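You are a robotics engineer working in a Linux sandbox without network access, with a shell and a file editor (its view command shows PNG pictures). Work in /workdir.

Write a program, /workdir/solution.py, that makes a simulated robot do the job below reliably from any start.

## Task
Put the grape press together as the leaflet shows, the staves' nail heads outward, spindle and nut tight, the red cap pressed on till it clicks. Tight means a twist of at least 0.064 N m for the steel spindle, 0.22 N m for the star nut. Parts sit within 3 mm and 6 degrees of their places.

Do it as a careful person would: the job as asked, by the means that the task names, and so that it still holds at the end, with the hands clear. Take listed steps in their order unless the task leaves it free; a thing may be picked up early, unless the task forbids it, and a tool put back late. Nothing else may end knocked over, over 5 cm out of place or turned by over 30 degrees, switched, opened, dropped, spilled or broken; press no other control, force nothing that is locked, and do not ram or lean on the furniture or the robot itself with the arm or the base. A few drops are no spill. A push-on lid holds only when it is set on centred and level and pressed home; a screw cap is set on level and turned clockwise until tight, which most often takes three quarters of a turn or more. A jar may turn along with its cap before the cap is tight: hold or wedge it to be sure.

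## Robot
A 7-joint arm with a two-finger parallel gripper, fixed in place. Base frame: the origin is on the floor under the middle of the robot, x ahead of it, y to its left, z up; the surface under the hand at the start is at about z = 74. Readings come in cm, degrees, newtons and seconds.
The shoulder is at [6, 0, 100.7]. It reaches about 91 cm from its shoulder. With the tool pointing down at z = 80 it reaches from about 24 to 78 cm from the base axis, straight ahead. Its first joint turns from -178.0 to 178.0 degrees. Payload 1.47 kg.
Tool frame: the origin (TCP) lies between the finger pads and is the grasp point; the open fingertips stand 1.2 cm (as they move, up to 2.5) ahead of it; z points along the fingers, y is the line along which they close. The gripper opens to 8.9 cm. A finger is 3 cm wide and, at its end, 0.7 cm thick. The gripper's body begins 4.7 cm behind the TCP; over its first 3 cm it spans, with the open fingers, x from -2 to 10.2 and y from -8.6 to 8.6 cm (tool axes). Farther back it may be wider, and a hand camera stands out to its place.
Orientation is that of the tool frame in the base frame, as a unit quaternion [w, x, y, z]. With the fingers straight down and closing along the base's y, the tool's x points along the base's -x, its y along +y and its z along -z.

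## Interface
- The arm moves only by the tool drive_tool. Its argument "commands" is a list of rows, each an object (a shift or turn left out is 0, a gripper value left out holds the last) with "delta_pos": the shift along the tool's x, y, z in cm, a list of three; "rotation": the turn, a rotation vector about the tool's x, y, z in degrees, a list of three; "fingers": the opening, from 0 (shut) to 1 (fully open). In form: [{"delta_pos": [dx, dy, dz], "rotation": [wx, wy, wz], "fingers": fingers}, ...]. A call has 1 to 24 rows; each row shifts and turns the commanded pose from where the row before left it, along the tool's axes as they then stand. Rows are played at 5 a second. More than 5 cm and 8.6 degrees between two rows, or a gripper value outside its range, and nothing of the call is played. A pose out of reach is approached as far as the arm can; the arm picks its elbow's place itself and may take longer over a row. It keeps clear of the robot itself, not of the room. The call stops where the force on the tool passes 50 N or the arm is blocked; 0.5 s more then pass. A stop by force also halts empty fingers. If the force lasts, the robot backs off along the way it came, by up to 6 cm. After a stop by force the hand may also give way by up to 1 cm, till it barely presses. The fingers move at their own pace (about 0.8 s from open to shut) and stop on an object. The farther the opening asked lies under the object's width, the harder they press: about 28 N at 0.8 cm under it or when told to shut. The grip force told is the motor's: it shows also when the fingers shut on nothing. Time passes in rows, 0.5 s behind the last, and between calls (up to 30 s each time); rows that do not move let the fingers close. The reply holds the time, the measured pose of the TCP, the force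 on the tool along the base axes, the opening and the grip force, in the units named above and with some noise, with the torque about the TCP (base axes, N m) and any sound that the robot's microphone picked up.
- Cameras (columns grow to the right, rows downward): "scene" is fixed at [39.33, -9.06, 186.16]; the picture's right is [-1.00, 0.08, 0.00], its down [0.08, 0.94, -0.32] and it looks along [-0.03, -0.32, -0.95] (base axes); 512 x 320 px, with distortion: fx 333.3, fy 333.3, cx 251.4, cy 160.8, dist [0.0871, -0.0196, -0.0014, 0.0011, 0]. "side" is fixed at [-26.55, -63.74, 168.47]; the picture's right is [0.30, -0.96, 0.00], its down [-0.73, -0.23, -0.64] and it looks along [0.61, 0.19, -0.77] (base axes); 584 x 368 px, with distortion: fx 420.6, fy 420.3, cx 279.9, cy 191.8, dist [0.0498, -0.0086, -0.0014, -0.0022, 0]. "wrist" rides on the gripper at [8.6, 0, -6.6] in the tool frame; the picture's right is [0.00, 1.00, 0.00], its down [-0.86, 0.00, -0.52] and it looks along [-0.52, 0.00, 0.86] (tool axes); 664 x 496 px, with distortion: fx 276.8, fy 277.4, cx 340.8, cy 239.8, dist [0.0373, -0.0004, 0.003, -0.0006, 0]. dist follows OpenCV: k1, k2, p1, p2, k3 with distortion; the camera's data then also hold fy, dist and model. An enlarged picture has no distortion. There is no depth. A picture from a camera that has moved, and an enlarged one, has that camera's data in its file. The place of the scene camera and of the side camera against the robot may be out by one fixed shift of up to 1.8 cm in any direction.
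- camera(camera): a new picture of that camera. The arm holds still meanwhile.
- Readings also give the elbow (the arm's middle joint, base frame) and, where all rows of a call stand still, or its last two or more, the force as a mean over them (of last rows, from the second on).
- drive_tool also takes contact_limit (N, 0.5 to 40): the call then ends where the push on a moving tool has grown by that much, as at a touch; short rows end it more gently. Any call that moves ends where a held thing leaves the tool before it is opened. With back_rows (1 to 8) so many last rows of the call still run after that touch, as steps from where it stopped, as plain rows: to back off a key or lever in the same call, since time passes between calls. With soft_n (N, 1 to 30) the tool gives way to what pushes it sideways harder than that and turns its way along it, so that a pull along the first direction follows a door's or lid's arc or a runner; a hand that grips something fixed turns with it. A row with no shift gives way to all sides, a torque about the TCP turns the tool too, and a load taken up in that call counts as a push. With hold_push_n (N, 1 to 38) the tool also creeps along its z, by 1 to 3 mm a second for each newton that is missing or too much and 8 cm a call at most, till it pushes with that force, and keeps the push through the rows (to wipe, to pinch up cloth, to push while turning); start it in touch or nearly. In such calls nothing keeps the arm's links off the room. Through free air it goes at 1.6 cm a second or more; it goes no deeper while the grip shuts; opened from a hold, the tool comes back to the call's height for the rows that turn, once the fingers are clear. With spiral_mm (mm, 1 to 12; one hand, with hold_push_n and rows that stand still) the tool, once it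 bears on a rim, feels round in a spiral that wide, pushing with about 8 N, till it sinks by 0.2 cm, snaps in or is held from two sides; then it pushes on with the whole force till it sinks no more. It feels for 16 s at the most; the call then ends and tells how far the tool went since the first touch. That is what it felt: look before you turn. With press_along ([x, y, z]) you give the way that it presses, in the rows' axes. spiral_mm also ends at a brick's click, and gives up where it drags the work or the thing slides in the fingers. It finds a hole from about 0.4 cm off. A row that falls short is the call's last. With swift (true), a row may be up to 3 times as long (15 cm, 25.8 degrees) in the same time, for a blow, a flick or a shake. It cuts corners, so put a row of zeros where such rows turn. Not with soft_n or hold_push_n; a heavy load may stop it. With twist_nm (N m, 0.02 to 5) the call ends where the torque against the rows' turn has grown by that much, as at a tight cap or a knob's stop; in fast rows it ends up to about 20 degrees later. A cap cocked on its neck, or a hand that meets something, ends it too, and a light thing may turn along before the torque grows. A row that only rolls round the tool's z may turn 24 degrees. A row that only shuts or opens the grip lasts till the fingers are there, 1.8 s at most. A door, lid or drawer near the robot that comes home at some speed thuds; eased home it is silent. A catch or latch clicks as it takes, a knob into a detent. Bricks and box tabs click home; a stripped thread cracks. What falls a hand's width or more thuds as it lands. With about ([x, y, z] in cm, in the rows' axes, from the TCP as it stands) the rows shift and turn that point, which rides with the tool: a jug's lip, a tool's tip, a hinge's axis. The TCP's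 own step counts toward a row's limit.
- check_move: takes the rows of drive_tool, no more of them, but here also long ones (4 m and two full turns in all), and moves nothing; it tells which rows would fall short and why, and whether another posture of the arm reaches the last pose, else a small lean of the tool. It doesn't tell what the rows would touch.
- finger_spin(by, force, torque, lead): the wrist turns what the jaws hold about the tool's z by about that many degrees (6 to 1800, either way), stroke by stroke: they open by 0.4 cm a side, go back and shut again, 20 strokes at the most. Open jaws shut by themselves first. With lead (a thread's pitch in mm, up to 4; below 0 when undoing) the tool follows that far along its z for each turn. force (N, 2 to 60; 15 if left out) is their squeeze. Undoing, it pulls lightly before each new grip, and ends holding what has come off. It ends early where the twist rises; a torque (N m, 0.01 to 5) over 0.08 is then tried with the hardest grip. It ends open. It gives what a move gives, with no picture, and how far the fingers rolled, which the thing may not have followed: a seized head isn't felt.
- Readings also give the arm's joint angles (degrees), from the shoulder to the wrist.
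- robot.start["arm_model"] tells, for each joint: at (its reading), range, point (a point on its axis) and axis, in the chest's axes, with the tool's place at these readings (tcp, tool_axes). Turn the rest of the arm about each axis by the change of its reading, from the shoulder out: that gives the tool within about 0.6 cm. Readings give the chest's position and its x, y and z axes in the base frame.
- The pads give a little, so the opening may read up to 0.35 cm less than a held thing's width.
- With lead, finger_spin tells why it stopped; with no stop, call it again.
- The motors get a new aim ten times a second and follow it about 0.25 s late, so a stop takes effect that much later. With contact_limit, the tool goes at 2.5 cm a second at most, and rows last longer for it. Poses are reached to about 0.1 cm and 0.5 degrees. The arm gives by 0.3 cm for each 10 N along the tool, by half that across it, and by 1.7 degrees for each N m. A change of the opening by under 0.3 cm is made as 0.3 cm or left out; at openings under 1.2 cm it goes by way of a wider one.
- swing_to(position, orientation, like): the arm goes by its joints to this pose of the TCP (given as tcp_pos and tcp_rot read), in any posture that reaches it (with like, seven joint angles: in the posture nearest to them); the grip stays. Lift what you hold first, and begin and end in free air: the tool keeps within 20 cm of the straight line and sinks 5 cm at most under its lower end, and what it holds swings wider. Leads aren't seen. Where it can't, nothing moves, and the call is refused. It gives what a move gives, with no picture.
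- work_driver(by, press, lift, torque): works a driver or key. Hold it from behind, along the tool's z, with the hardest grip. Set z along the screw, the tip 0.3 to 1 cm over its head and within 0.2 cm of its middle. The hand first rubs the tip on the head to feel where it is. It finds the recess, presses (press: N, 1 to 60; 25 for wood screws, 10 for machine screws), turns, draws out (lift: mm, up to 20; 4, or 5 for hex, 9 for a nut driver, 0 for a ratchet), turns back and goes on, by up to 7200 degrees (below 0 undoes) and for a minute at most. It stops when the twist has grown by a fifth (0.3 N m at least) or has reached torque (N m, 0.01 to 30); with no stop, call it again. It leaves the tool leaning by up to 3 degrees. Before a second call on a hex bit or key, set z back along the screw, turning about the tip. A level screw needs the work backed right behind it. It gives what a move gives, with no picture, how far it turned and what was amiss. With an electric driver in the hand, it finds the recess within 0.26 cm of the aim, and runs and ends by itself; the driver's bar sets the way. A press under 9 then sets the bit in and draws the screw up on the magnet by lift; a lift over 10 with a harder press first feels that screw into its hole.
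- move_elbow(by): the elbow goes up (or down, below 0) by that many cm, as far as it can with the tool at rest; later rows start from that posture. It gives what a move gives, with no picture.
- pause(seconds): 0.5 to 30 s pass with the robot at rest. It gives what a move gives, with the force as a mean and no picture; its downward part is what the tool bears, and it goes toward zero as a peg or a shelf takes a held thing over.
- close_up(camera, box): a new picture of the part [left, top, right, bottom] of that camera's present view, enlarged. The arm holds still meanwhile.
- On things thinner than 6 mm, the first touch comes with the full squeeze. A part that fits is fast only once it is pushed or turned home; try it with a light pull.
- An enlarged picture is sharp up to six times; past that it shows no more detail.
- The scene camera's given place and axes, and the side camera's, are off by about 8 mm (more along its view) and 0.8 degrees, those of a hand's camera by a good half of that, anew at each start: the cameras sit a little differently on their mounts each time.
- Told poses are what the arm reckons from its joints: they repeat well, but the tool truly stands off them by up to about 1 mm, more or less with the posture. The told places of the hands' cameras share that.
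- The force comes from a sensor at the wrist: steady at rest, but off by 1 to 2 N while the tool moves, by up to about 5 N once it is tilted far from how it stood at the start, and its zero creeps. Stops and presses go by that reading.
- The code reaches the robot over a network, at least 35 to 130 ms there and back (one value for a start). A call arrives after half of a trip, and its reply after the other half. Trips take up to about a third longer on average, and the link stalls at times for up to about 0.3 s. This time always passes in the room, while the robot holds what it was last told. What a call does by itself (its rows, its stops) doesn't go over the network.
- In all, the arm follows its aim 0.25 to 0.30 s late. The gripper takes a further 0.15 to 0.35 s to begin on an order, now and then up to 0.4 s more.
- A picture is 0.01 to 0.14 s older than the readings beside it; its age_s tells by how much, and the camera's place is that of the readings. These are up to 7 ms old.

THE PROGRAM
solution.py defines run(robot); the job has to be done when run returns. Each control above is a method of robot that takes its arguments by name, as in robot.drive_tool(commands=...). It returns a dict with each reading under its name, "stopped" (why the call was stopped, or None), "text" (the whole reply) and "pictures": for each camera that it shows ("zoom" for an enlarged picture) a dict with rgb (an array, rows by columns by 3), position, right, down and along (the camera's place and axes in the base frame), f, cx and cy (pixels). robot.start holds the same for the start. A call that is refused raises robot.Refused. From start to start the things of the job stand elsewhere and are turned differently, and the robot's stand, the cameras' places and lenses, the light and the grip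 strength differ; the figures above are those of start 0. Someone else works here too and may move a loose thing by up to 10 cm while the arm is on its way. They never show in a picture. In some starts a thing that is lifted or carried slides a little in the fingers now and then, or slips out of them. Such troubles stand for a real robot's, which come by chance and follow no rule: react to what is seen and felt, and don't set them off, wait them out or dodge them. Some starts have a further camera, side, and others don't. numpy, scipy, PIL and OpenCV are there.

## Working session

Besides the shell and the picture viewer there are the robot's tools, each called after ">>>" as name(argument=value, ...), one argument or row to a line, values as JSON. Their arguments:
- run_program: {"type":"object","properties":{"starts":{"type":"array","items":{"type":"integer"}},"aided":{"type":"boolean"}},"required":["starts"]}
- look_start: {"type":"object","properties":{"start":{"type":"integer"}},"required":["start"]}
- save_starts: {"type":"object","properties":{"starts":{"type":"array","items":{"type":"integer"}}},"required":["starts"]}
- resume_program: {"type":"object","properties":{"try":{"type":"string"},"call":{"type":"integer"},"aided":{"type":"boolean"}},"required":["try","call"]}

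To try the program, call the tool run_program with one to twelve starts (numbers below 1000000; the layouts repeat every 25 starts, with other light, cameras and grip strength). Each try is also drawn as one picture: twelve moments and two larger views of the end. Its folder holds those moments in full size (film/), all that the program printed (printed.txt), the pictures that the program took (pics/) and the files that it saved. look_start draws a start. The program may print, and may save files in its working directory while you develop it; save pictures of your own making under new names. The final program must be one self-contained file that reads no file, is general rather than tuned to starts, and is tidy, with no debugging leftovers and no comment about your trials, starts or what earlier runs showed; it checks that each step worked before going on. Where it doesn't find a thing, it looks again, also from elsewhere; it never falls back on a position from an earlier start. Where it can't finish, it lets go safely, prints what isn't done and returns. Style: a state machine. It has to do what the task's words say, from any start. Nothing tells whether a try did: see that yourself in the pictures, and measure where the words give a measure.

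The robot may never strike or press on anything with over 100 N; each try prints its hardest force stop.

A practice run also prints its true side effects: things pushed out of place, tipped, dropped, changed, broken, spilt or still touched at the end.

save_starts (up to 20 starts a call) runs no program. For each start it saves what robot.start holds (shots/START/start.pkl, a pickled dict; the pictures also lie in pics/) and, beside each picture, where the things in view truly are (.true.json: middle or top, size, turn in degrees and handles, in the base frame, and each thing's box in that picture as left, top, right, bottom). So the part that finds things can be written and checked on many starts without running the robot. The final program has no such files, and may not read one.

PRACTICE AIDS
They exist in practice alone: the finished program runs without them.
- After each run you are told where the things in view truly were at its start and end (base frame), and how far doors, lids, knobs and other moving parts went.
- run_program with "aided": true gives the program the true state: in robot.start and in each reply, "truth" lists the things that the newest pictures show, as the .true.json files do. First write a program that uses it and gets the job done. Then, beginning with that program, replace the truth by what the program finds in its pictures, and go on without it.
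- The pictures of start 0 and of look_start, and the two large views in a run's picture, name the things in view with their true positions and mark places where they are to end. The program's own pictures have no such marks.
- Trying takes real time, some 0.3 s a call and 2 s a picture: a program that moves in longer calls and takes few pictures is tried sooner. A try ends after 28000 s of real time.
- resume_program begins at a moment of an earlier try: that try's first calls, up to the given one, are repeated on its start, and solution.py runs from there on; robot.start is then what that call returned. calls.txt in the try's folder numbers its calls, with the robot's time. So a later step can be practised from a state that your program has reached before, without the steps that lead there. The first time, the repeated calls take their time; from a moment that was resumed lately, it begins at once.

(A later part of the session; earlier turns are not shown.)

```bash
cd /workdir; ls; ls dev; wc -l dev/p*.py; cat dev/build.sh
```

```text
__pycache__
dev
dev_bak1
dev_bak2
dev_bak3
dev_bak4
dev_bak5
dev_bak6
dev_bak7
pics
runs
shots
solution.py
start0
tmp
build.sh
cases.py
dv.py
e1.py
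e10.py
e11.py
e12.py
e13.py
e14.py
e15.py
e16.py
e17.py
e18.py
e19.py
e2.py
e20.py
e21.py
e22.py
e23.py
e24.py
e25.py
e26.py
e27.py
e3.py
e4.py
e5.py
e6.py
e7.py
e8.py
e9.py
ed.py
ev.py
ev2.py
lb.py
lg.py
lib0.py
lib1.py
look.sh
m1.py
m2.py
m3.py
m4.py
m5.py
m6.py
m7.py
m8.py
m9.py
mont.py
p0_head.py
p1_mesh.py
p2_parts.py
p3_view.py
p4_search.py
p5_arm.py
p6_world.py
p7_eyes.py
p8_job.py
pv.py
sh.py
st.py
t1.py
t10.py
t11.py
t12.py
t13.py
t14.py
t15.py
t16.py
t17.py
t18.py
t19.py
t2.py
t20.py
t21.py
t22.py
t23.py
t24.py
t25.py
t26.py
t27.py
t28.py
t29.py
t3.py
t30.py
t31.py
t32.py
t33.py
t34.py
t35.py
t36.py
t37.py
t38.py
t39.py
t4.py
t40.py
t41.py
t42.py
t43.py
t44.py
t45.py
t46.py
t47.py
t48.py
t49.py
t5.py
t50.py
t6.py
t7.py
t8.py
t9.py
z_dev.py
    73 dev/p0_head.py
   111 dev/p1_mesh.py
   216 dev/p2_parts.py
   151 dev/p3_view.py
   309 dev/p4_search.py
   219 dev/p5_arm.py
   370 dev/p6_world.py
   164 dev/p7_eyes.py
   735 dev/p8_job.py
    11 dev/pv.py
  2359 total
#!/bin/bash
cd /workdir/dev
if [ "$1" = final ]; then cat p[0-9]_*.py > ../solution.py; else cat p[0-9]_*.py > ../solution.py; sed "s/__STOP__/${1:-None}/; s/__SCRIPT__/${2:-None}/" z_dev.py >> ../solution.py; fi
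python -m py_compile ../solution.py && wc -l ../solution.py
```

```bash
cd /workdir/dev; cat p0_head.py p2_parts.py
```

```text
"""Assembles the grape press, step by step as its leaflet shows.

Lengths are in cm, angles in degrees, poses are 4x4 matrices in the base frame.
"""
from itertools import islice, product

import cv2
import numpy as np
from scipy import ndimage
from scipy.optimize import least_squares
from scipy.spatial import ConvexHull, KDTree
from scipy.spatial.transform import Rotation

TABLE = 74.0


# ---------------------------------------------------------------- poses

def pose(p=(0, 0, 0), R=np.eye(3)):
    T = np.eye(4)
    T[:3, :3], T[:3, 3] = R, p
    return T


def shift(x=0.0, y=0.0, z=0.0):
    return pose((x, y, z))


def turn(x=0.0, y=0.0, z=0.0):
    return pose(R=Rotation.from_rotvec([x, y, z], degrees=True).as_matrix())


def flat(x, y, z, yaw=0.0):
    """The pose of a thing that stands upright."""
    return shift(x, y, z) @ turn(z=yaw)


def nudge(d):
    """A small motion from three shifts and a rotation vector."""
    return pose(d[:3], Rotation.from_rotvec(d[3:6], degrees=True).as_matrix())


def inv(T):
    return pose(-T[:3, :3].T @ T[:3, 3], T[:3, :3].T)


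def apply(T, P):
    return np.asarray(P, float) @ T[:3, :3].T + T[:3, 3]


def rotvec(T):
    return Rotation.from_matrix(T[:3, :3]).as_rotvec(degrees=True)


def yaw_of(T):
    return np.degrees(np.arctan2(T[1, 0] - T[0, 1], T[0, 0] + T[1, 1]))


def tilt_of(T):
    return np.degrees(np.arccos(np.clip(T[2, 2], -1, 1)))


def wrap(a, period=360.0):
    return (a + period / 2) % period - period / 2


def unit(v):
    return v / np.maximum(np.linalg.norm(v, axis=-1, keepdims=True), 1e-12)


DOWN = turn(y=180)


# ---------------------------------------------------------------- the things of the job

def tip(width):
    """How far the fingertips stand ahead of the TCP at an opening."""
    return np.sqrt(5.5 ** 2 - (width / 2 - 0.9) ** 2) - 2.99


def hand_boxes(width):
    """The hand and wrist as boxes (x0, x1, y0, y1, z0, z1) in the tool frame."""
    w, t = width / 2, tip(width)
    finger = [(1.5, 0.7, t - 0.8, t), (1.5, 1.45, t - 7, t - 0.75), (1.2, 2.4, -7, t - 4.4),
              (1.0, 3.5, -7.5, t - 5.2), (0.9, min(5.3, 8.7 - w), -10, t - 5.85)]
    return np.array([(-x, x, *sorted((s * w, s * (w + u))), z0, z1) for x, u, z0, z1 in finger for s in (-1, 1)] + [
        (-2.1, 3.3, -5.2, 5.2, -16, -4.6), (-2.8, 3.3, -5.2, 5.2, -16, -7), (-5.5, -2, -1.7, 1.7, -11.7, -7.8),
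        (7.3, 10.9, -1.4, 1.4, -9.5, -5.8), (3, 9, -1.8, 1.8, -16, -9.7), (-5, 5, -5, 5, -36, -14)])


def hand_mesh(width):
    """What the wrist camera sees of the hand, a little larger than it is."""
    return Mesh([], [box(*b[:4] + (-0.1, 0.1, -0.03, 0.03), max(b[4], -8), b[5] + 0.1) for b in hand_boxes(width)[:11]])


def pinch(point, closing, width, depths, tilts=range(-180, 180, 10), cost=0.0, asides=(0, -0.9, 0.9)):
    """Grips that close along a level axis of a thing, as (tool pose in its frame, width, cost).

    The point lies on the pads, one of the depths behind the fingertips and one of the asides from
    their middle. At tilt 0 the fingers point down the thing's z; the first depth is the best.
    """
    grips = []
    for side in (0, 180):
        for tilt in tilts:
            for k, depth in enumerate(depths):
                for aside in asides:
                    G = (flat(*point, closing - 90 + side) @ turn(y=tilt) @ DOWN
                         @ shift(aside, 0, depth - tip(width)))
                    grips.append((G, width, cost + abs(tilt) / 40 + 0.5 * k + abs(aside)))
    return grips


def nip(point, width, cost, tilts=range(20, 61, 10)):
    """Slanting grips along x with a corner of the pads, for a thin thing that lies flat."""
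    return pinch(point, 0, width, [0.25], [sign * tilt for tilt in tilts for sign in (-1, 1)], cost, (-1.22, 1.22))


def loosened(grips):
    """The grips turned askew: good enough to move a thing to a better place, though it may turn in the fingers."""
    return [(G @ shift(z=tip(width) - 0.5) @ skew @ shift(z=0.5 - tip(wide)), wide, cost + abs(a) / 20)
            for G, width, cost in grips[::3] for a in (-28, -15, 15, 28)
            for skew, span in ((turn(z=a), 3.0), (turn(x=a), 1.6))
            for wide in [(width + span * np.sin(np.radians(abs(a)))) / np.cos(np.radians(a))] if wide < 8]


class Kind:
    """A sort of thing: its coloured solids, the turns that leave it the same and the grips that hold it.

    It can lie in so many `ways`, and drops into them if it is set down turned by one of the `slants`.
    `nails` are the places of dark nail heads on the face that looks along -y.
    """

    def __init__(self, name, skins, grips=(), fold=1, flips=None, blank=(), ways=1, slants=(), nails=()):
        self.name, self.grips, self.colour, self.slants, self.nails = name, list(grips), skins[-1][0], slants, nails
        self.skins = [(colour, Mesh(solids, blank if colour == self.colour else ())) for colour, solids in skins]
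        self.mesh = Mesh([solid for _, solids in skins for solid in solids], blank)
        self.dots, self.centre = self.mesh.dots(), self.mesh.centre()
        self.bounds = np.c_[self.mesh.V.min(0), self.mesh.V.max(0)].reshape(1, 6)
        self.radius = np.linalg.norm(self.mesh.V - self.centre, axis=1).max()
        self.round = fold == 0
        self.same = [turn(z=a) for a in np.arange(0, 360, 360 / (fold or 18))]
        if flips is not None:
            self.same += [S @ shift(z=flips) @ turn(x=180) for S in self.same]
        self.rests = [self.resting(np.array([0, 0, -1.0]))] if ways == 1 else self.find_rests()[:ways]

    def resting(self, down):
        """The pose on the level z = 0, its middle over the origin, with that direction down."""
        axis = np.cross(down, (0, 0, -1))
        angle = np.degrees(np.arccos(np.clip(-down[2], -1, 1)))
        T = turn(*(unit(axis) * angle)) if np.linalg.norm(axis) > 1e-6 else turn(x=angle)
        return shift(*-apply(T, self.centre)[:2], -apply(T, self.mesh.V)[:, 2].min()) @ T

    def find_rests(self):
        """The different ways in which it can lie on a level, upright first and then the lowest."""
        planes = ConvexHull(self.mesh.V).equations
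        normals, heights = planes[:, :3], -(planes[:, :3] @ self.centre + planes[:, 3])
        feet = self.centre + normals * heights[:, None]
        steady = (feet @ normals.T + planes[:, 3]).max(1) < 1e-5
        downs = []
        for n in normals[steady][np.argsort(normals[steady, 2])]:
            if all(max(n @ S[:3, :3] @ d for S in self.same) < 0.97 for d in downs):
                downs.append(n)
        rests = [self.resting(n) for n in downs]
        return rests[:1] + sorted(rests[1:], key=lambda T: apply(T, self.centre)[2])

    def settled(self, T, level):
        """The resting pose on a level that is most like a pose."""
        rest = max((R @ S for R in self.rests for S in self.same), key=lambda R: R[2, :3] @ T[2, :3])
        return flat(*apply(T, self.centre)[:2], level, yaw_of(T @ inv(rest))) @ rest

    def slanted(self, T):
        """The poses on the table from which it drops into a resting pose there."""
        poses = [T @ shift(*self.centre) @ S @ shift(*-self.centre) for S in self.slants]
        return [shift(z=TABLE - apply(U, self.mesh.V)[:, 2].min()) @ U for U in poses]

    def offset(self, T, goal):
        """How far a pose is from a goal, in cm and degrees, and the like goal that is nearest."""
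        if self.round:
            likes = [goal @ S @ turn(z=yaw_of(inv(goal @ S) @ T)) for S in self.same[::18]]
        else:
            likes = [goal @ S for S in self.same]
        angles = [np.linalg.norm(rotvec(inv(G) @ T)) for G in likes]
        G = likes[int(np.argmin(angles))]
        return np.linalg.norm(apply(T, self.centre) - apply(G, self.centre)), min(angles), G


def around(solid, count, phase=0.0):
    return [moved(solid, turn(z=phase + 360 * k / count)) for k in range(count)]


def tube(outer, inner, z0, z1, n=36, phase=0.0):
    return lathe([(outer, z0), (outer, z1), (inner, z1), (inner, z0)], n, phase, hollow=True)


def stave_solid(foot=0.0):
    sections = [(foot, 1.39, -0.55), (7.2, 1.39, -0.55), (7.22, 1.39, -0.25), (8.5, 1.39, -0.25), (8.8, 1.21, 0.0)]
    return loft([level(rect(-x, x, y, 0.55), z) for z, x, y in sections])


def pan_kind():
    def ten_sided(profile):
        return lathe([(a / np.cos(np.pi / 10), z) for a, z in profile], 10, hollow=True)

    def wedge(inset, z):
        return level([(5.4, inset - 0.244), (6.565, inset - 0.623), (6.565, 0.623 - inset), (5.4, 0.244 - inset)], z)

    lug, hole = rect(8.5, 11.75, -1.3, 1.3), rect(9.85, 11.15, -0.65, 0.65)
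    red = [tube(9.19, 8.665, 6.3, 8.18, 24, 7.5), tube(8.6, 0.53, 6.4, 7.0, 24, 7.5),
           ten_sided([(5.19, 6.9), (5.19, 8.44), (5.04, 8.6), (4.77, 8.6), (4.77, 6.9)]),
           ten_sided([(6.74, 6.9), (6.74, 8.6), (6.52, 8.6), (6.37, 8.44), (6.37, 6.9)]),
           loft([level(lug, 4.1), level(lug, 6.05), level(hole, 6.05), level(hole, 4.1)], capped=False),
           *around(loft([wedge(0, 6.9), wedge(0, 8.44), wedge(0.15, 8.6)]), 10)]
    base = [box(-9.93, 19.74, -9.76, 9.76, 0, 1.0), moved(tube(2.75, 2.41, 0.95, 1.68, 32), shift(15.97)),
            *around(moved(lathe([(0.5, 1.5), (0.5, 2.1)], 12), shift(10.97)), 4, 45)]
    legs = [*around(loft([level(rect(8.8, 10.4, -0.95, 0.95), 1.2), level(rect(6.3, 8.5, -0.95, 0.95), 6.4)]), 4, 45),
            *around(box(8.8, 12.0, -0.95, 0.95, 0.98, 1.5), 4, 45)]
    grips = [grip for a in (-90, -54, 54, 90)
             for grip in pinch((*circle(5.755, 1, a)[0], 8.1), a, 1.97, [0.4], (0,), abs(a) / 100, (0,))]
    return Kind("pan", [("wood", base), ("red", red)], grips, blank=legs)


def rack_kind(slots):
    """The rack, with staves in the given slots."""
    return Kind("rack", [("wood", [box(-5.5, 5.5, -17, 12, 0, 2.05)] + [moved(stave_solid(1.2), S) for S in slots])])


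def board_kind():
    rays = circle(1, 40)[:21]
    rim, notch = (np.maximum(P, (-9, 0.15)) for P in (5.07 * rays, 1.255 * rays / np.abs(rays).max(1, keepdims=True)))
    half = loft([np.array([(*a, 0), (*a, 1.13), (*b, 1.13), (*b, 0)]) for a, b in zip(notch, rim)])
    solids = [half, box(-1.98, 1.98, 1.6, 3.0, 1.11, 7.98)]
    grips = pinch((0, 2.3, 7.2), 0, 3.96, [0.8]) + pinch((0, 2.3, 7.2), 90, 1.4, [0.8], cost=0.6)
    grips += pinch((0, 2.3, 5.5), 0, 3.96, [0.6], cost=2)
    return Kind("pressing board", [("oak", solids)], grips, ways=3, slants=(turn(x=-20), turn(x=20)))


def spout_kind():
    peg = loft([level(rect(-r, r, -r, r), z) for r, z in ((0.42, -1.75), (0.6, -1.55), (0.6, 0.05))])
    solids = [box(-1, 4.6, -1.25, 1.25, 0, 0.29), peg, *around(box(-2.8, 2.8, 1.01, 1.25, 0.28, 1.46), 2)]
    solids[2:] = [moved(wall, shift(1.8)) for wall in solids[2:]]
    grips = (pinch((3.1, 0, 0.75), 90, 2.5, [0.7, 0.35], cost=0.2) + pinch((1.9, 0, 0.75), 90, 2.5, [0.7, 0.35])
             + pinch((1.8, 0, 0.5), 0, 5.6, [0.6, 0.25, -0.1], cost=1.5)
             + pinch((0.3, 0, 0.75), 90, 2.5, [0.6], cost=1.0)
             + [(shift(2.9, side * 0.9, 0.73) @ turn(x=-side * 90) @ G, width, cost)
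                for side in (-1, 1) for G, width, cost in pinch((0, 0, 0), 90, 1.46, [0.5], range(-40, 41, 10), 2.5)])
    return Kind("spout", [("grey", solids)], grips, ways=6, slants=(turn(y=-23),))


SLOTS = [flat(x, y, 0.8) for y in (-10, -5, 0, 5, 10) for x in (-2.5, 2.5)]
PAN = pan_kind()
RACK = rack_kind([])
STAND = Kind("stand", [("wood", [lathe([(3.0, 0), (3.0, 1.63)]), lathe([(1.2, 1.6), (1.2, 4.53)], 24)])], fold=0)
LEAFLET = Kind("leaflet", [("paper", [
    loft([level(rect(x, x + 8, 15.5 * u - 0.5, 22 - 5 * u), 27.5 * u) for u in np.linspace(0, 1, 5)])
    for x in range(-24, 24, 8)])])
SPINDLE = Kind("spindle", [("grey", [lathe([(0.42, 0), (0.5, 0.1), (0.5, 1.0), (0.6, 1.02), (0.6, 10.05)], 20),
                                     lathe([(0.59, 10.0), (0.59, 15.05), (0.48, 15.2)], 20)])],
               pinch((0, 0, 12.2), 0, 1.2, [1.5], (0,)) + pinch((0, 0, 13.6), 0, 1.2, [1.0], cost=1.0)
               + [grip for z in (9.5, 7.0, 12.0, 4.5, 2.5) for cost in [2.5 + abs(z - 9) / 4]
                  for grip in pinch((0, 0, z), 0, 1.2, [0.4, 0.25], (-100, -90, -80, 80, 90, 100), cost)
                  + nip((0, 0, z), 1.2, cost + 0.5, (*range(20, 71, 10), *range(110, 161, 10)))], fold=0, ways=2)
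GRID = Kind("drain grid", [("white", [lathe([(4.7, 0), (4.7, 1.6)], 48), tube(1.1, 0.65, 1.55, 3.4, 24)])],
            pinch((0, 0, 2.8), 0, 2.2, [0.55, 0.3], range(-180, 180, 6)), fold=0, ways=3)
STAVE = Kind("stave", [("oak", [stave_solid()])],
             pinch((0, 0.15, 8.0), 90, 0.8, [0.45]) + pinch((0, 0.05, 7.7), 0, 2.78, [0.7, 0.35], cost=2.0)
             + nip((0, 0, 6.6), 2.78, 2.5) + nip((0, 0.15, 7.7), 2.78, 2.6) + nip((0, -0.05, 7.5), 2.78, 2.6)
             + [grip for z in (6.0, 4.0, 1.1) for grip in pinch((0, 0, z), 0, 2.78, [0.5], cost=4.2 - z / 4)]
             + [grip for z in (5.8, 4.4, 3.0, 1.5) for cost in [1.5 + abs(z - 4.4) / 3]
                for grip in pinch((0, 0, z), 0, 2.78, [0.33], (-90, 90), cost)
                + nip((0, 0, z), 2.78, cost + 1, (*range(30, 81, 10), 105, 120))]
             + [grip for z in (6.0, 1.0) for grip in pinch((0, 0, z), 90, 1.1, [0.7], cost=4.2 - z / 4)],
             ways=5, nails=[(0, -0.56, 2.85), (0, -0.56, 5.88)])
HOOP = Kind("hoop", [("black", [tube(6.7, 6.4, 0, 1.38, 48), *around(box(6.5, 9.36, -0.49, 0.49, 0.1, 1.28), 2)])],
            pinch((8.4, 0, 0.7), 90, 1.0, [0.45, 0.2], range(-40, 41, 10)), fold=2, flips=1.38)
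BOARD = board_kind()
PLATE = Kind("thrust plate",
             [("red", [lathe([(2.79, 0), (2.79, 1.0), (0.78, 1.0), (0.66, 0.88), (0.66, 0)], 40, hollow=True)])],
             pinch((0, 0, 0.6), 0, 5.55, [0.42, 0.15], range(-50, 51, 10)), fold=0, flips=1.0)
NUT = Kind("star nut", [("black", [tube(1.39, 0.64, 0, 2.0, 32), *around(box(1, 2.63, -0.49, 0.49, 0.65, 1.87), 4)])],
           pinch((0, 0, 1.25), 0, 5.4, [0.7, 0.35]), fold=4, ways=4)
CAP = Kind("cap", [("red", [lathe([(1.09, 0), (1.09, 1.39), (0.7, 1.8)], 32)])],
           pinch((0, 0, 0.85), 0, 2.18, [0.55, 0.25])
           + pinch((0, 0, 0.35), 0, 2.18, [0.28], cost=1.5, asides=(-0.6, 0.6)), fold=0, ways=3)
CUP = Kind("cup", [("blue", [lathe([(2.3, 0), (2.69, 2.43), (2.8, 4.42), (2.47, 4.42), (2.0, 0.3)], hollow=True),
                             lathe([(2.1, 0.02), (2.1, 0.3)], 12)])],
           pinch((0, 0, 3.4), 0, 5.55, [0.9, 0.4]), fold=0, ways=3)
SPOUT = spout_kind()
```

```bash
cd /workdir/dev; cat p5_arm.py
```

```text
# ---------------------------------------------------------------- the arm

FULL_OPENING = 8.9
STRAIGHT_WRIST = 23  # from this outward lean on, a sideways lean would swing the wrist round


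class Trouble(Exception):
    """A step did not go as planned."""


class Dropped(Trouble):
    """The thing in the hand has left it."""


def wrist_angle(span):
    """The angle, in radians, between the forearm and the line to the shoulder, when that line is so long."""
    return np.arccos(np.clip((span ** 2 + 35.1 ** 2 - 29.8 ** 2) / (2 * span * 35.1), -1, 1))


class Chain:
    """The arm's joints: where they put the tool, and which angles reach a pose."""

    def __init__(self, start):
        model = start["arm_model"]
        chest = pose(start["chest position"], np.array(start["chest axes"]).T)
        self.zero, self.range = np.array(model["at"]), np.array(model["range"])
        self.points = apply(chest, model["point"])
        self.axes = unit(np.array(model["axis"]) @ chest[:3, :3].T)
        self.tool = chest @ pose(model["tcp"], Rotation.from_matrix(np.array(model["tool_axes"]).T).as_matrix())
        self.shoulder = self.points[0]

    def forward(self, Q):
        """Tool poses, joint places and joint axes for rows of joint angles."""
        T, step = np.tile(np.eye(4), (2, len(Q), 1, 1))
        places, axes = [], []
        for point, axis, angle in zip(self.points, self.axes, np.radians(Q - self.zero).T):
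            places.append(T[:, :3, :3] @ point + T[:, :3, 3])
            axes.append(T[:, :3, :3] @ axis)
            step[:, :3, :3] = Rotation.from_rotvec(angle[:, None] * axis).as_matrix()
            step[:, :3, 3] = point - step[:, :3, :3] @ point
            T = T @ step
        return T @ self.tool, np.stack(places, 1), np.stack(axes, 1)

    def polar(self, T):
        """Bearing, distance, height, outward lean, sideways lean and roll of tool poses."""
        d = T[..., :2, 3] - self.shoulder[:2]
        c, s = np.moveaxis(unit(d), -1, 0)[..., None]
        out, side, up = c * T[..., 0, :3] + s * T[..., 1, :3], c * T[..., 1, :3] - s * T[..., 0, :3], T[..., 2, :3]
        lean = unit(np.stack([out[..., 2], side[..., 2]], -1)) * np.degrees(np.arccos(np.clip(-up[..., 2:], -1, 1)))
        roll = np.degrees(np.arctan2(side[..., 0] + out[..., 1], side[..., 1] - out[..., 0]))
        return np.stack([np.degrees(np.arctan2(d[..., 1], d[..., 0])), np.linalg.norm(d, axis=-1), T[..., 2, 3],
                         lean[..., 0], lean[..., 1], wrap(roll + 180)], -1)

    def from_polar(self, bearing, distance, height, outward=0.0, sideways=0.0, roll=0.0):
        return (flat(*self.shoulder[:2], height, bearing) @ shift(distance)
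                @ turn(sideways, -outward) @ DOWN @ turn(z=roll - 180))

    def distance(self, T):
        return np.linalg.norm(T[..., :2, 3] - self.shoulder[:2], axis=-1)

    def wrist(self, T):
        """Where the forearm ends, from the shoulder, when the arm stretches least."""
        z = T[..., :3, 2]
        W = T[..., :3, 3] - 24.67 * z - self.shoulder
        return W - 7.6 * unit(W - (W * z).sum(-1, keepdims=True) * z)

    def spare(self, T):
        """How much reach is left at tool poses."""
        span = np.linalg.norm(self.wrist(T), axis=-1)
        return np.minimum(64.5 - span, span - 20)

    def bend(self, T):
        """About how far the wrist is bent down from straight at tool poses, with the elbow up."""
        W = self.wrist(T)
        span = np.linalg.norm(W, axis=-1)
        slope = np.degrees(np.arccos(-W[..., 2] / span) - wrist_angle(span))
        return slope - 11 - self.polar(T)[..., 3]

    def forearm(self, T):
        """A frame at the forearm's end, its z towards the raised elbow, and the forearm's box in it."""
        z = T[:3, 2]
        neck = T[:3, 3] - 24.67 * z - self.shoulder
        side = unit(np.cross((0, 0, 1), neck))
        offset = under = unit(np.cross(side, z))
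        for _ in range(2):
            W = neck + 7.6 * offset
            up = unit(Rotation.from_rotvec(side * wrist_angle(np.linalg.norm(W))).apply(-W))
            across = up - (up @ z) * z
            offset = unit(across * np.sign(across @ under) + 0.1 * under)
        side = unit(np.cross(up, np.cross(side, up)))
        return pose(W + self.shoulder, np.c_[np.cross(side, up), side, up]), np.array([(-6, 6, -7, 7, -5, 30)])

    def solve(self, goals):
        """Joint angles for tool poses, elbow up, and whether each is reached with room to spare."""
        goals = np.array(goals)
        Q = np.array([(p[0], p[1] - 40, 0, 200 - 1.8 * p[1], 0, 60 - p[3], p[5]) for p in map(self.polar, goals)])
        Q[:, 3] = np.maximum(Q[:, 3], 65)
        for _ in range(40):
            T, places, axes = self.forward(Q)
            turned = Rotation.from_matrix(goals[:, :3, :3] @ T[:, :3, :3].transpose(0, 2, 1)).as_rotvec()
            error = np.c_[(goals[:, :3, 3] - T[:, :3, 3]) / 30, turned][..., None]
            Jt = np.concatenate([np.cross(axes, T[:, None, :3, 3] - places) / 30, axes], 2)
            J = Jt.transpose(0, 2, 1)
            Ji = Jt @ np.linalg.inv(J @ Jt + 2e-4 * np.eye(6))
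            ease = -np.radians(Q * (0, 0, 0.3, 0, 0.1, 0, 0))[..., None]
            step = (Ji @ (error - J @ ease) + ease)[..., 0]
            Q += np.degrees(step) * np.minimum(1, 0.35 / np.maximum(np.abs(step).max(1, keepdims=True), 1e-9))
            Q[:, 3] = np.maximum(Q[:, 3], 27)
        within = ((Q > self.range[:, 0] + 8) & (Q < self.range[:, 1] - 8)).all(1)
        return Q, within & (np.linalg.norm(error[..., 0], axis=1) < 0.004)


class Arm:
    """The robot's controls, with the commanded pose (aim), the last readings and the load, as (kind, pose in the hand).

    `excess` is how much higher the readings put the tool than it truly stands.
    """

    def __init__(self, robot):
        self.robot, self.chain, self.mount = robot, Chain(robot.start), MOUNT
        self.heard, self.load, self.excess = [], None, 0.0
        self.read(robot.start)
        self.aim = self.tool

    def read(self, reply):
        self.reply = reply
        axes = Rotation.from_quat(np.roll(reply["tcp_rot"], -1)).as_matrix()
        self.tool = shift(z=-self.excess) @ pose(reply["tcp_pos"], axes)
        self.force = np.array(reply.get("mean force", reply["ft_force"]), float)
        self.twist, self.width = reply["moment"][2], reply["gripper_width"]
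        self.joints = np.array(reply["joint angles"])
        if reply.get("heard"):
            self.heard.append(str(reply["heard"]))
        stopped = reply.get("stopped")
        if self.load and stopped and "left the tool" in stopped:
            self.load, self.aim = None, self.tool
            raise Dropped("it slipped out of the fingers")
        return stopped

    def heard_click(self):
        return any("snap" in sound or "click" in sound for sound in self.heard)

    def follow(self, poses, **options):
        """Plays one row for each pose. Returns why the robot stopped early, or None."""
        for first in range(0, len(poses), 24):
            part = [self.aim] + list(poses[first:first + 24])
            steps = [inv(a) @ b for a, b in zip(part, part[1:])]
            rows = [{"delta_pos": s[:3, 3].tolist(), "rotation": rotvec(s).tolist()} for s in steps]
            stopped = self.read(self.robot.drive_tool(commands=rows, **options))
            miss = inv(part[-1]) @ self.tool
            free = not stopped and "hold_push_n" not in options and np.linalg.norm(self.force) < 15
            if free and (np.linalg.norm(miss[:3, 3]) > 2.5 or np.linalg.norm(rotvec(miss)) > 12):
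                self.aim = self.tool
                raise Trouble("the arm fell short of its aim")
            self.aim = self.tool if stopped or "hold_push_n" in options else part[-1]
            if stopped:
                return stopped
        return None

    def line(self, *goals, step=4.5, angle=8.0, **options):
        """Straight moves through the goals, in rows of at most `step` cm and `angle` degrees."""
        poses = [self.aim]
        for goal in goals:
            start = poses[-1]
            way, spin = goal[:3, 3] - start[:3, 3], rotvec(inv(start) @ goal)
            n = int(np.ceil(max(np.linalg.norm(way) / step, np.linalg.norm(spin) / angle, 1e-6)))
            poses += [shift(*(way * k / n)) @ start @ turn(*(spin * k / n)) for k in range(1, n + 1)]
        return self.follow(poses[1:], **options)

    def roll(self, by, angle=22.5, sink=0.0, **options):
        n = int(np.ceil(abs(by) / angle))
        return self.follow([self.aim @ flat(0, 0, sink * k / n, by * k / n) for k in range(1, n + 1)], **options)

    def rest(self, rows=2, **options):
        return self.follow([self.aim] * rows, **options)

    def back_off(self):
        """Goes a little straight up, as far as the reach allows."""
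        self.line(shift(z=np.clip(2 * self.chain.spare(self.tool), 0, 3)) @ self.tool, step=1.0)

    def fingers(self, width):
        self.read(self.robot.drive_tool(commands=[{"fingers": float(np.clip(width / FULL_OPENING, 0, 1))}]))

    def raise_elbow(self):
        if abs(self.joints[2]) > 25:
            self.read(self.robot.move_elbow(by=20))

    def twisted(self):
        """Whether the elbow or the wrist has swung round into a posture that is not planned for."""
        return abs(self.joints[2]) > 70 or abs(self.joints[4]) > 115

    def untwist(self):
        """Takes up the usual posture again, high over the table, where shoulder and wrist turn freely."""
        high = self.chain.from_polar(self.chain.polar(self.aim)[0], 62, TABLE + 37, 53)
        rows = int((high[2, 3] - self.aim[2, 3]) / 4)
        if rows > 0:
            self.read(self.robot.drive_tool(commands=[{"delta_pos": (4 * self.aim[2, :3]).tolist()}] * rows))
            self.aim = self.tool
        try:
            self.swing(high, self.joints)
        except self.robot.Refused:
            self.line(high)
        self.swing(high, self.chain.solve([high])[0][0])

    def swing(self, goal, like):
        quaternion = np.roll(Rotation.from_matrix(goal[:3, :3]).as_quat(), 1).tolist()
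        self.read(self.robot.swing_to(position=goal[:3, 3].tolist(), orientation=quaternion, like=like.tolist()))
        self.aim = self.tool

    def settle(self):
        """Lets the arm come to rest in free air, and counts further moves from where it really is."""
        self.rest(1)
        self.aim = self.tool

    def picture(self):
        self.settle()
        return View(self.robot.camera(camera="wrist")["pictures"]["wrist"], self.tool[:3, 3], self.mount, self.width)
```

```bash
cd /workdir/dev; cat p6_world.py
```

```text
# ---------------------------------------------------------------- what stands where, and room to move

class Thing:
    """One thing on the table. Its pose is None while it is unknown or in the hand, doubtful if it may lie otherwise.

    `hint` is where it was lost, `barren` lists the places where a close look did not show it, `failures` counts
    the steps that went wrong with it, and `makeshifts` lists where it was dragged, or gripped askew, and by what shift.
    """

    def __init__(self, kind):
        self.kind, self.base, self.local, self.doubtful = kind, None, None, kind is SPOUT
        self.hint, self.barren, self.failures, self.makeshifts = None, [], 0, []

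    @property
    def pose(self):
        return self.local if self.base is None else self.base.pose @ self.local

    @property
    def middle(self):
        return apply(self.pose, self.kind.centre)

    def put(self, T, base=None):
        """Sets the pose. With a base, the thing follows when that is found elsewhere."""
        self.base, self.local = base, T if base is None else inv(base.pose) @ T

    def lose(self, place):
        """Notes that the thing is not at a place, but likely near it."""
        self.put(None)
        self.hint, self.barren = place, self.barren + [place]


def summits(P, cell=0.3):
    """The highest of the points over each cell of the table."""
    P = P[np.argsort(-P[:, 2])]
    return P[np.unique(np.round(P[:, :2] / cell) @ (10000, 1), return_index=True)[1]]


def corners(boxes):
    B = boxes.reshape(-1, 3, 2)
    return np.concatenate([B[:, (0, 1, 2), (i, j, k)] for i in (0, 1) for j in (0, 1) for k in (0, 1)])


def bottom(T, boxes):
    """The height of the lowest corner of boxes in the frame T."""
    return apply(T, corners(boxes))[:, 2].min()


def rise(T, boxes, P, margin):
    """How far boxes in the frame T must go straight up to stand a margin clear above the points."""
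    C = apply(T, corners(boxes))
    low, high = C.min(0) - 1.8 * margin, C.max(0) + 1.8 * margin
    P = P[(P > low).all(1) & (P[:, :2] < high[:2]).all(1)]
    Q, down = apply(inv(T), P), np.where(np.abs(T[2, :3]) < 1e-6, 1e-6, -T[2, :3])
    ends = np.sort((boxes.reshape(-1, 3, 2) + (-margin, margin)) / down[:, None], 2)
    Q = (Q / down).astype(np.float32)
    most = 0.0
    for enter, leave in ends.transpose(0, 2, 1):
        last = (leave - Q).min(1)
        most = last[last > (enter - Q).max(1)].max(initial=most)
    return float(most)


def holds_any(T, boxes, P, margin=0.0):
    """Whether any of the points lie in, or within a margin of, boxes in the frame T."""
    C = apply(T, corners(boxes))
    Q = apply(inv(T), P[((P > C.min(0) - 2 * margin) & (P < C.max(0) + 2 * margin)).all(1)])[:, None]
    return ((Q > boxes[:, ::2] - margin) & (Q < boxes[:, 1::2] + margin)).all(2).any()


def arch(z):
    """The lowest concave curve over the values."""
    z, i = np.array(z, float), 0
    while i < len(z) - 1:
        j = i + 1 + int(((z[i + 1:] - z[i]) / np.arange(1, len(z) - i)).argmax())
        z[i:j + 1], i = np.linspace(z[i], z[j], j - i + 1), j
    return z


class World:
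    """The things as last seen, the free room between them, and the tool poses at which a grip has failed (snags)."""

    def __init__(self, chain):
        self.chain, self.outline, self.snags = chain, None, []
        self.pan, self.leaflet, self.rack, self.stand = Thing(PAN), Thing(LEAFLET), Thing(RACK), Thing(STAND)
        self.spindle, self.staves = Thing(SPINDLE), [Thing(STAVE) for _ in SLOTS]
        self.large = [Thing(kind) for kind in (GRID, BOARD, BOARD)]
        self.small = [Thing(kind) for kind in (HOOP, CUP, PLATE, NUT, CAP, SPOUT)]
        self.parts = [self.spindle, *self.large, *self.small, *self.staves]

    def known(self, *skip):
        return [thing for thing in (self.pan, self.leaflet, self.rack, self.stand, *self.parts)
                if thing.local is not None and thing not in skip]

    def riders(self, base):
        return [thing for thing in self.parts if thing.base is base]

    def dots(self, *skip):
        return np.vstack([np.zeros((1, 3))] + [apply(thing.pose, thing.kind.dots) for thing in self.known(*skip)])

    def points(self, *skip):
        return summits(self.dots(*skip))

    def covers(self, kind, T, *skip):
        """The meshes, with their poses, that may hide some of a thing at a pose."""
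        return [(other.kind.mesh, other.pose) for other in self.known(self.leaflet, *skip)
                if np.linalg.norm(other.middle - apply(T, kind.centre)) < other.kind.radius + kind.radius + 8]

    def on_table(self, p):
        """How far inside the table's edge a place is."""
        return cv2.pointPolygonTest(self.outline, (float(p[0]), float(p[1])), True)

    def level(self, p):
        """The height of the flat surface at a place."""
        if self.rack.local is not None:
            x, y, _ = apply(inv(self.rack.pose), p)
            if abs(x) < 5.5 and -17 < y < 12:
                return TABLE + 2.05
        if self.pan.local is not None:
            x, y, _ = apply(inv(self.pan.pose), p)
            if -9.9 < x < 19.7 and abs(y) < 9.8:
                return TABLE + (8.6 if np.hypot(x, y) < 9 else 1.0)
        return TABLE

    def sunk(self, P):
        """How deep points lie in the table, the rack or the pan's board."""
        depth = TABLE - P[:, 2].min()
        for base, (x0, x1, y0, y1) in ((self.rack, (-5.5, 5.5, -17, 12)), (self.pan, (-9.9, 19.7, -9.8, 9.8))):
            x, y, z = apply(inv(base.pose), P).T
            depth = max(depth, np.min([x - x0, x1 - x, y - y0, y1 - y, 0.9 - z], 0).max())
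        return depth

    def lift(self, T, width, P, load=None, floor=TABLE, sag=0.0, margin=1.2):
        """How far the tool must go up for the arm and its load, lower by `sag`, to clear the points and the floor."""
        frames = [(T, hand_boxes(width)), self.chain.forearm(T)]
        if load:
            frames.append((shift(z=-sag) @ T @ load[1], load[0].bounds))
        return max(max(rise(F, boxes, P, margin), floor + margin - bottom(F, boxes)) for F, boxes in frames)

    def route(self, start, goal, width, load=None):
        """Tool poses up from the start, round the shoulder over everything and down to the goal."""
        chain, P = self.chain, self.points()
        a, b = chain.polar(start), chain.polar(goal)
        b[0] = a[0] + wrap(b[0] - a[0])
        pace = np.array([1 / 4.2 * np.radians(max(a[1], b[1])), 1 / 4.2, 1 / 4.2, 1 / 7.8, 1 / 7.8, 1 / 7.8])
        far, best = np.linalg.norm(start[:2, 3] - goal[:2, 3]) > 12, (-1.3, None)
        straightens = abs(a[5] - b[5]) > 100 and min(chain.bend(start), chain.bend(goal)) < 5
        leeway = max(-chain.spare(start), 0)
        for pull, lean in ((0, 0), (4, 0), (0, 15), (8, 0), (4, 15), (0, 30), (14, 0), (10, 20), (20, 10)):
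            t = np.linspace(0, 1, int(2.5 * np.linalg.norm((b - a) * pace) + pull + lean / 2) + 2)
            Q = a + np.outer(t, b - a) + np.outer(np.minimum(1, 4 * np.minimum(t, 1 - t)), (0, -pull, 0, lean, 0, 0))
            if max(a[3], b[3]) > STRAIGHT_WRIST and (max(abs(a[4]), abs(b[4])) > 13 or straightens):
                Q[:, 3:5] = np.transpose([np.interp(t, (0, 0.5, 1), (a[k], via, b[k])) for k, via in ((3, 12), (4, 0))])
                Q[:, 5] = np.interp(t, (0.25, 0.75), (a[5], b[5]))
            floors, sags = TABLE + 7 * far * ((t > 0.2) & (t < 0.8)), 1.6 * far * (t < 0.9)
            Q[:, 2] += [self.lift(chain.from_polar(*q), width, P, load, *room) for q, *room in zip(Q, floors, sags)]
            Q[1:-1, 2] = ndimage.maximum_filter1d(Q[:, 2], 3)[1:-1]
            Q[:, 2] = arch(Q[:, 2])
            steps = np.diff(Q, axis=0) * pace
            rows = np.maximum(np.linalg.norm(steps[:, :3], axis=1), np.linalg.norm(steps[:, [0, 3, 4, 5]], axis=1))
            way = np.r_[0, np.cumsum(rows)]
            marks = np.linspace(0, way[-1], int(way[-1]) + 2)
            poses = [chain.from_polar(*q) for q in np.stack([np.interp(marks, way, column) for column in Q.T], 1)]
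            spare = (chain.spare(np.array(poses[1:-1] + [goal])) + leeway * (np.arange(len(poses) - 1) < 8)).min()
            if spare > best[0] + 0.05:
                best = spare, poses
            if spare > -0.1:
                break
        poses = best[1]
        if poses is None:
            raise Trouble("there is no free way for the arm")
        up, down = poses[0][2, 3] - start[2, 3] > 0.2, poses[-1][2, 3] - goal[2, 3] > 0.2
        return poses[:1] * 2 * int(up) + poses[1:] + [poses[-1], goal] * int(down)

    def vantage(self, point, roll, width, away=11.0):
        """A tool pose with about this roll from which the camera sees a point from near by."""
        P, bearing = self.points(), self.chain.polar(shift(*point) @ DOWN)[0]
        for lean in range(0, 61, 10):
            T = self.chain.from_polar(bearing, 50, 0, lean, 0, roll * (1 - lean / 80))
            T = shift(*(point - apply(T, (1.5, 0, away)))) @ T
            T = shift(z=self.lift(T, width, P)) @ T
            if self.chain.spare(T) > 1.5:
                return T
        raise Trouble("a place is out of the camera's reach")

    def hover(self, T, width):
        """A tool pose a little back from a grip, leaning outward if need be, from which the camera sees the thing."""
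        P, pivot = self.points(), flat(*T[:3, 3], self.chain.polar(T)[0])
        for lean in (0, 8, 16, -8, 24, -16, 32, -24, 40, -32):
            H = shift(z=1.5) @ pivot @ turn(y=-lean) @ inv(pivot) @ T @ shift(z=-5)
            H = shift(z=self.lift(H, width, P)) @ H
            if self.chain.spare(H) > 0.5:
                return H
        raise Trouble("a place is out of the camera's reach")

    def free_spots(self, thing, rest, near, avoid=()):
        """Poses on the bare table, in easy reach, where a thing could be set down in a resting pose."""
        grid = plane_grid(self.chain.shoulder, 160, 2.0, TABLE)
        taken = np.ones(grid.shape[:2], np.uint8)
        cv2.fillConvexPoly(taken, np.int32((self.outline[:, 0] - grid[0, 0, :2]) * 2), 0)
        cells = np.int32(np.round((np.vstack([self.points(thing), *avoid]) - grid[0, 0])[:, :2] * 2).clip(0, 320))
        taken[cells[:, 1], cells[:, 0]] = 1
        room = ndimage.distance_transform_edt(1 - taken) / 2
        places = grid[::4, ::4].reshape(-1, 3)
        distance = np.linalg.norm(places[:, :2] - self.chain.shoulder[:2], axis=1)
        places = places[(distance > 36) & (distance < 65) & (room[::4, ::4].ravel() > 1)]
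        spins, foot = [turn(z=a) for a in range(0, 360, 30)], summits(apply(rest, thing.kind.dots), 0.8)
        feet = np.array([apply(S, foot)[:, :2] for S in spins])
        cells = np.int32(np.round((places[:, None, None, :2] + feet - grid[0, 0, :2]) * 2).clip(0, 320))
        gap = room[cells[..., 1], cells[..., 0]].min(2)
        cost = np.linalg.norm(places - near, axis=1) / 8 - np.minimum(gap.mean(1), 6) + 99 * (gap.max(1) < 1.5)
        chosen = []
        for k in np.argsort(cost)[:np.count_nonzero(cost < 50)]:
            if len(chosen) < 3 and all(np.linalg.norm(places[k] - places[j]) > 7 for j in chosen):
                chosen.append(k)
        return [[shift(*places[k]) @ S @ rest for S, g in zip(spins, gap[k]) if g >= 1.5] for k in chosen]


# ---------------------------------------------------------------- choosing a grip

class Station:
    """Equally good poses of a thing at which the hand is to take it or let it go, with one of the grips.

    The hand may let go up to `drop` above them, is best rolled by about `roll` and leans by `lean` at most.
    """

    def __init__(self, world, thing, poses, grips, drop=0.0, roll=0.0, lean=70.0):
        self.world, self.kind, self.poses, self.grips, self.drop = world, thing.kind, poses, grips, drop
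        self.points, self.ways = world.points(thing), {}
        self.points[self.points[:, 2] < TABLE + 2.1, 2] -= 0.16  # fingers may come as near to a board as to the table
        self.tools = np.array(poses)[None] @ np.array([G for G, _, _ in grips])[:, None]
        _, _, _, outward, sideways, rolls = np.moveaxis(world.chain.polar(self.tools), -1, 0)
        slant = np.abs(self.tools[..., 2, 1])
        last_joint = np.abs(rolls - sideways * (1 + np.minimum(outward, 20) / 40))
        self.bounds = (np.abs(rolls - roll) / 250 + np.maximum(last_joint - 145, 0) / 20 + np.abs(sideways) / 50
                       + np.maximum(-outward / 30, outward / 150) + 2 * slant)
        for snag in world.snags:
            self.bounds += 2 * (np.abs((self.tools - snag) * (3, 3, 3, 1)).max((2, 3)) < 1.2)
        hands = {width: corners(hand_boxes(width)) for width in {width for _, width, _ in grips}}
        lowest = np.array([(T[:, 2, :3] @ hands[width].T).min(1) + T[:, 2, 3]
                           for T, (_, width, _) in zip(self.tools, grips)])
        span = np.linalg.norm(world.chain.wrist(self.tools), axis=-1)
        askew = np.abs(sideways) > np.maximum(world.chain.bend(self.tools), 13)
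        cramped = (outward > STRAIGHT_WRIST) & (askew | (span < 28 + 6 * (outward > 42)))
        leaning = (np.abs(sideways) > 55) | (outward < -50) | (self.tools[..., 2, 2] > -np.cos(np.radians(lean)))
        beyond = (np.maximum(np.abs(rolls), last_joint) > 165) | (world.chain.spare(self.tools) < 0.3)
        self.bounds[(lowest < TABLE + 0.1) | (slant > 0.65) | cramped | leaning | beyond] = np.inf

    def best(self, g):
        """The best way to use grip g here, as (cost, tool pose, the thing's pose, opening), or None."""
        if g not in self.ways:
            self.ways[g] = self.try_grip(g)
        return self.ways[g]

    def try_grip(self, g):
        G, width, _ = self.grips[g]
        world, best, fits = self.world, None, {}
        if holds_any(G, np.vstack([hand_boxes(width + 0.25), hand_boxes(width + 1.2)]), self.kind.dots):
            return None
        for k in np.argsort(self.bounds[g]):
            cost, T = self.bounds[g, k], self.tools[g, k]
            if cost == np.inf or best and cost > best[0] - 0.15:
                break
            for opening, extra in zip(np.minimum(width + np.array([1.6, 0.8, 2.6]), 8.8), (0.0, 0.2, 0.5)):
                boxes, attitude = np.vstack([hand_boxes(opening), hand_boxes(width)[:4]]), (opening, *T[2, :3].round(2))
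                if attitude not in fits:
                    fits[attitude] = rise(T, hand_boxes(opening - 0.5), apply(self.poses[k], self.kind.dots), 0.0) == 0
                if best and cost + extra > best[0] or not fits[attitude] or bottom(T, boxes) < TABLE + 0.1:
                    continue
                above = rise(T, boxes, self.points, 0.25)
                F, forearm = world.chain.forearm(T)
                if above > self.drop + 0.01 or rise(F, forearm, self.points, 0.5) or bottom(F, forearm) < TABLE:
                    continue
                lift = world.lift(T, opening, self.points, None if self.kind is PAN else (self.kind, inv(G)))
                spare = world.chain.spare(shift(z=lift) @ T)
                tight = rise(T, boxes, self.points, 0.8) > above + 0.7
                total = cost + extra + 0.5 * above + 0.6 * tight + 0.25 * max(2.5 - spare, 0)
                if spare > 0.1 and (best is None or total < best[0]):
                    best = total, T, self.poses[k], opening
        return best


class Plan:
    """A grip with the tool's poses and openings for taking a thing and for letting it go."""

    def __init__(self, grip, loose, take, leave):
        self.cost = grip[2] + take[0] + leave[0]
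        self.grip, self.width, _ = grip
        _, self.take, self.source, self.opening = take
        _, self.leave, self.target, self.release = leave
        self.loose, self.least = loose, 0.35 if loose else self.width - 0.55


def choose_grip(source, target):
    """The easiest grip that works at both stations, or None."""
    grips = source.grips
    bounds = np.array([cost for _, _, cost in grips]) + source.bounds.min(1) + target.bounds.min(1)
    found, stations = [], sorted((target, source), key=lambda station: -len(station.ways))
    for g in np.argsort(bounds):
        if bounds[g] == np.inf or len(found) >= 12 or found and bounds[g] > min(plan.cost for plan in found) - 0.2:
            break
        if all(station.best(g) for station in stations):
            found.append(Plan(grips[g], grips is not source.kind.grips, source.best(g), target.best(g)))
    for plan in sorted(found, key=lambda plan: plan.cost):
        if source.world.chain.solve([plan.take, plan.leave])[1].all():
            return plan
    return None


def presses(world, thing):
    """Ways to set the shut fingertips on a thing's top, as grips of no width."""
    tops = summits(apply(thing.pose, thing.kind.dots))
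    around_each = KDTree(tops).query_ball_point(tops, 0.7, return_length=True)
    tops = summits(tops[around_each >= 0.7 * np.percentile(around_each, 90)], 1.2)
    bearing, found = world.chain.polar(shift(*thing.middle) @ DOWN)[0], []
    for attitude in product((0, 20, -20, 40, -40, 58), (0, 20, -20, 40, -40, 54, -54), range(-135, 136, 45)):
        T = world.chain.from_polar(bearing, 50, 0, *attitude)
        C = apply(T, corners(hand_boxes(0)[:2]))
        lowest = C[C[:, 2] < C[:, 2].min() + 0.05].mean(0)
        found += [(inv(thing.pose) @ shift(*p - lowest) @ T, 0.0, np.linalg.norm((p - thing.middle)[:2]) / 2)
                  for p in tops]
    return found


def ways_out(world, thing, obstacles):
    """Untried straight shifts that nothing hinders, first those that bring a thing farthest into the open."""
    own, solid, tops = apply(thing.pose, thing.kind.dots), KDTree(obstacles), summits(obstacles, 0.8)
    needed, outline, ways = np.minimum(tops[:, 2] - TABLE + 2, 11), summits(own, 1.5), []

    def touching(way):
        return np.count_nonzero(solid.query(own + way, distance_upper_bound=0.3)[0] < 0.3)

    most = touching(0) + 3
    tried = [unit(way) for place, way in thing.makeshifts if np.linalg.norm(place - thing.middle) < 1.5]
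    for direction in np.c_[circle(1, 24), np.zeros(24)]:
        if any(direction @ old > 0.75 for old in tried):
            continue
        for length in np.arange(0.5, 16.5, 0.5):
            way = length * direction
            if touching(way) > most or world.on_table(thing.middle + way) < min(world.on_table(thing.middle), 6):
                break
            if length % 2 == 0:
                gaps = np.linalg.norm(((outline + way)[:, None] - tops)[..., :2], axis=2)
                crowded = (needed - gaps).max(1).clip(0).mean()
                remote = max(abs(world.chain.distance(shift(*thing.middle + way)) - 52) - 6, 0)
                ways.append((crowded + remote / 3 + length / 15, way))
    return [way for _, way in sorted(ways, key=lambda f: f[0])]


def choose_drag(world, thing):
    """How the shut fingertips can draw a thing into the open, as (tool pose on it, shift), or None."""
    own, near, hand = apply(thing.pose, thing.kind.dots), world.dots(thing), hand_boxes(0)
    near = near[(np.linalg.norm((near - thing.middle)[:, :2], axis=1) < 45) & (near[:, 2] > own[:, 2].min() + 0.3)]
    tops, station = summits(near), Station(world, thing, [thing.pose], presses(world, thing))

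    def free(T):
        return not holds_any(T, hand, near, 0.3) and world.chain.spare(T) > 0.3

    def leaves(T):
        back = shift(z=0.8) @ T @ shift(z=-5)
        return (world.chain.spare(back) > 0 and not rise(back, hand, tops, 0.3)
                and not rise(*world.chain.forearm(T), tops, 4.0))

    costs = station.bounds[:, 0] + [cost for _, _, cost in station.grips]
    tools = station.tools[np.argsort(costs)[:np.count_nonzero(costs < np.inf)], 0]
    tools = list(islice((T for T in tools if leaves(T) and free(T) and rise(T, hand, own, 0.0) < 0.4), 12))
    for way, T in product(ways_out(world, thing, near), tools):
        along = np.linspace(1, 0, int(np.linalg.norm(way)), False)
        if leaves(shift(*way) @ T) and all(free(shift(*u * way) @ T) for u in along):
            return T, way
    return None
```

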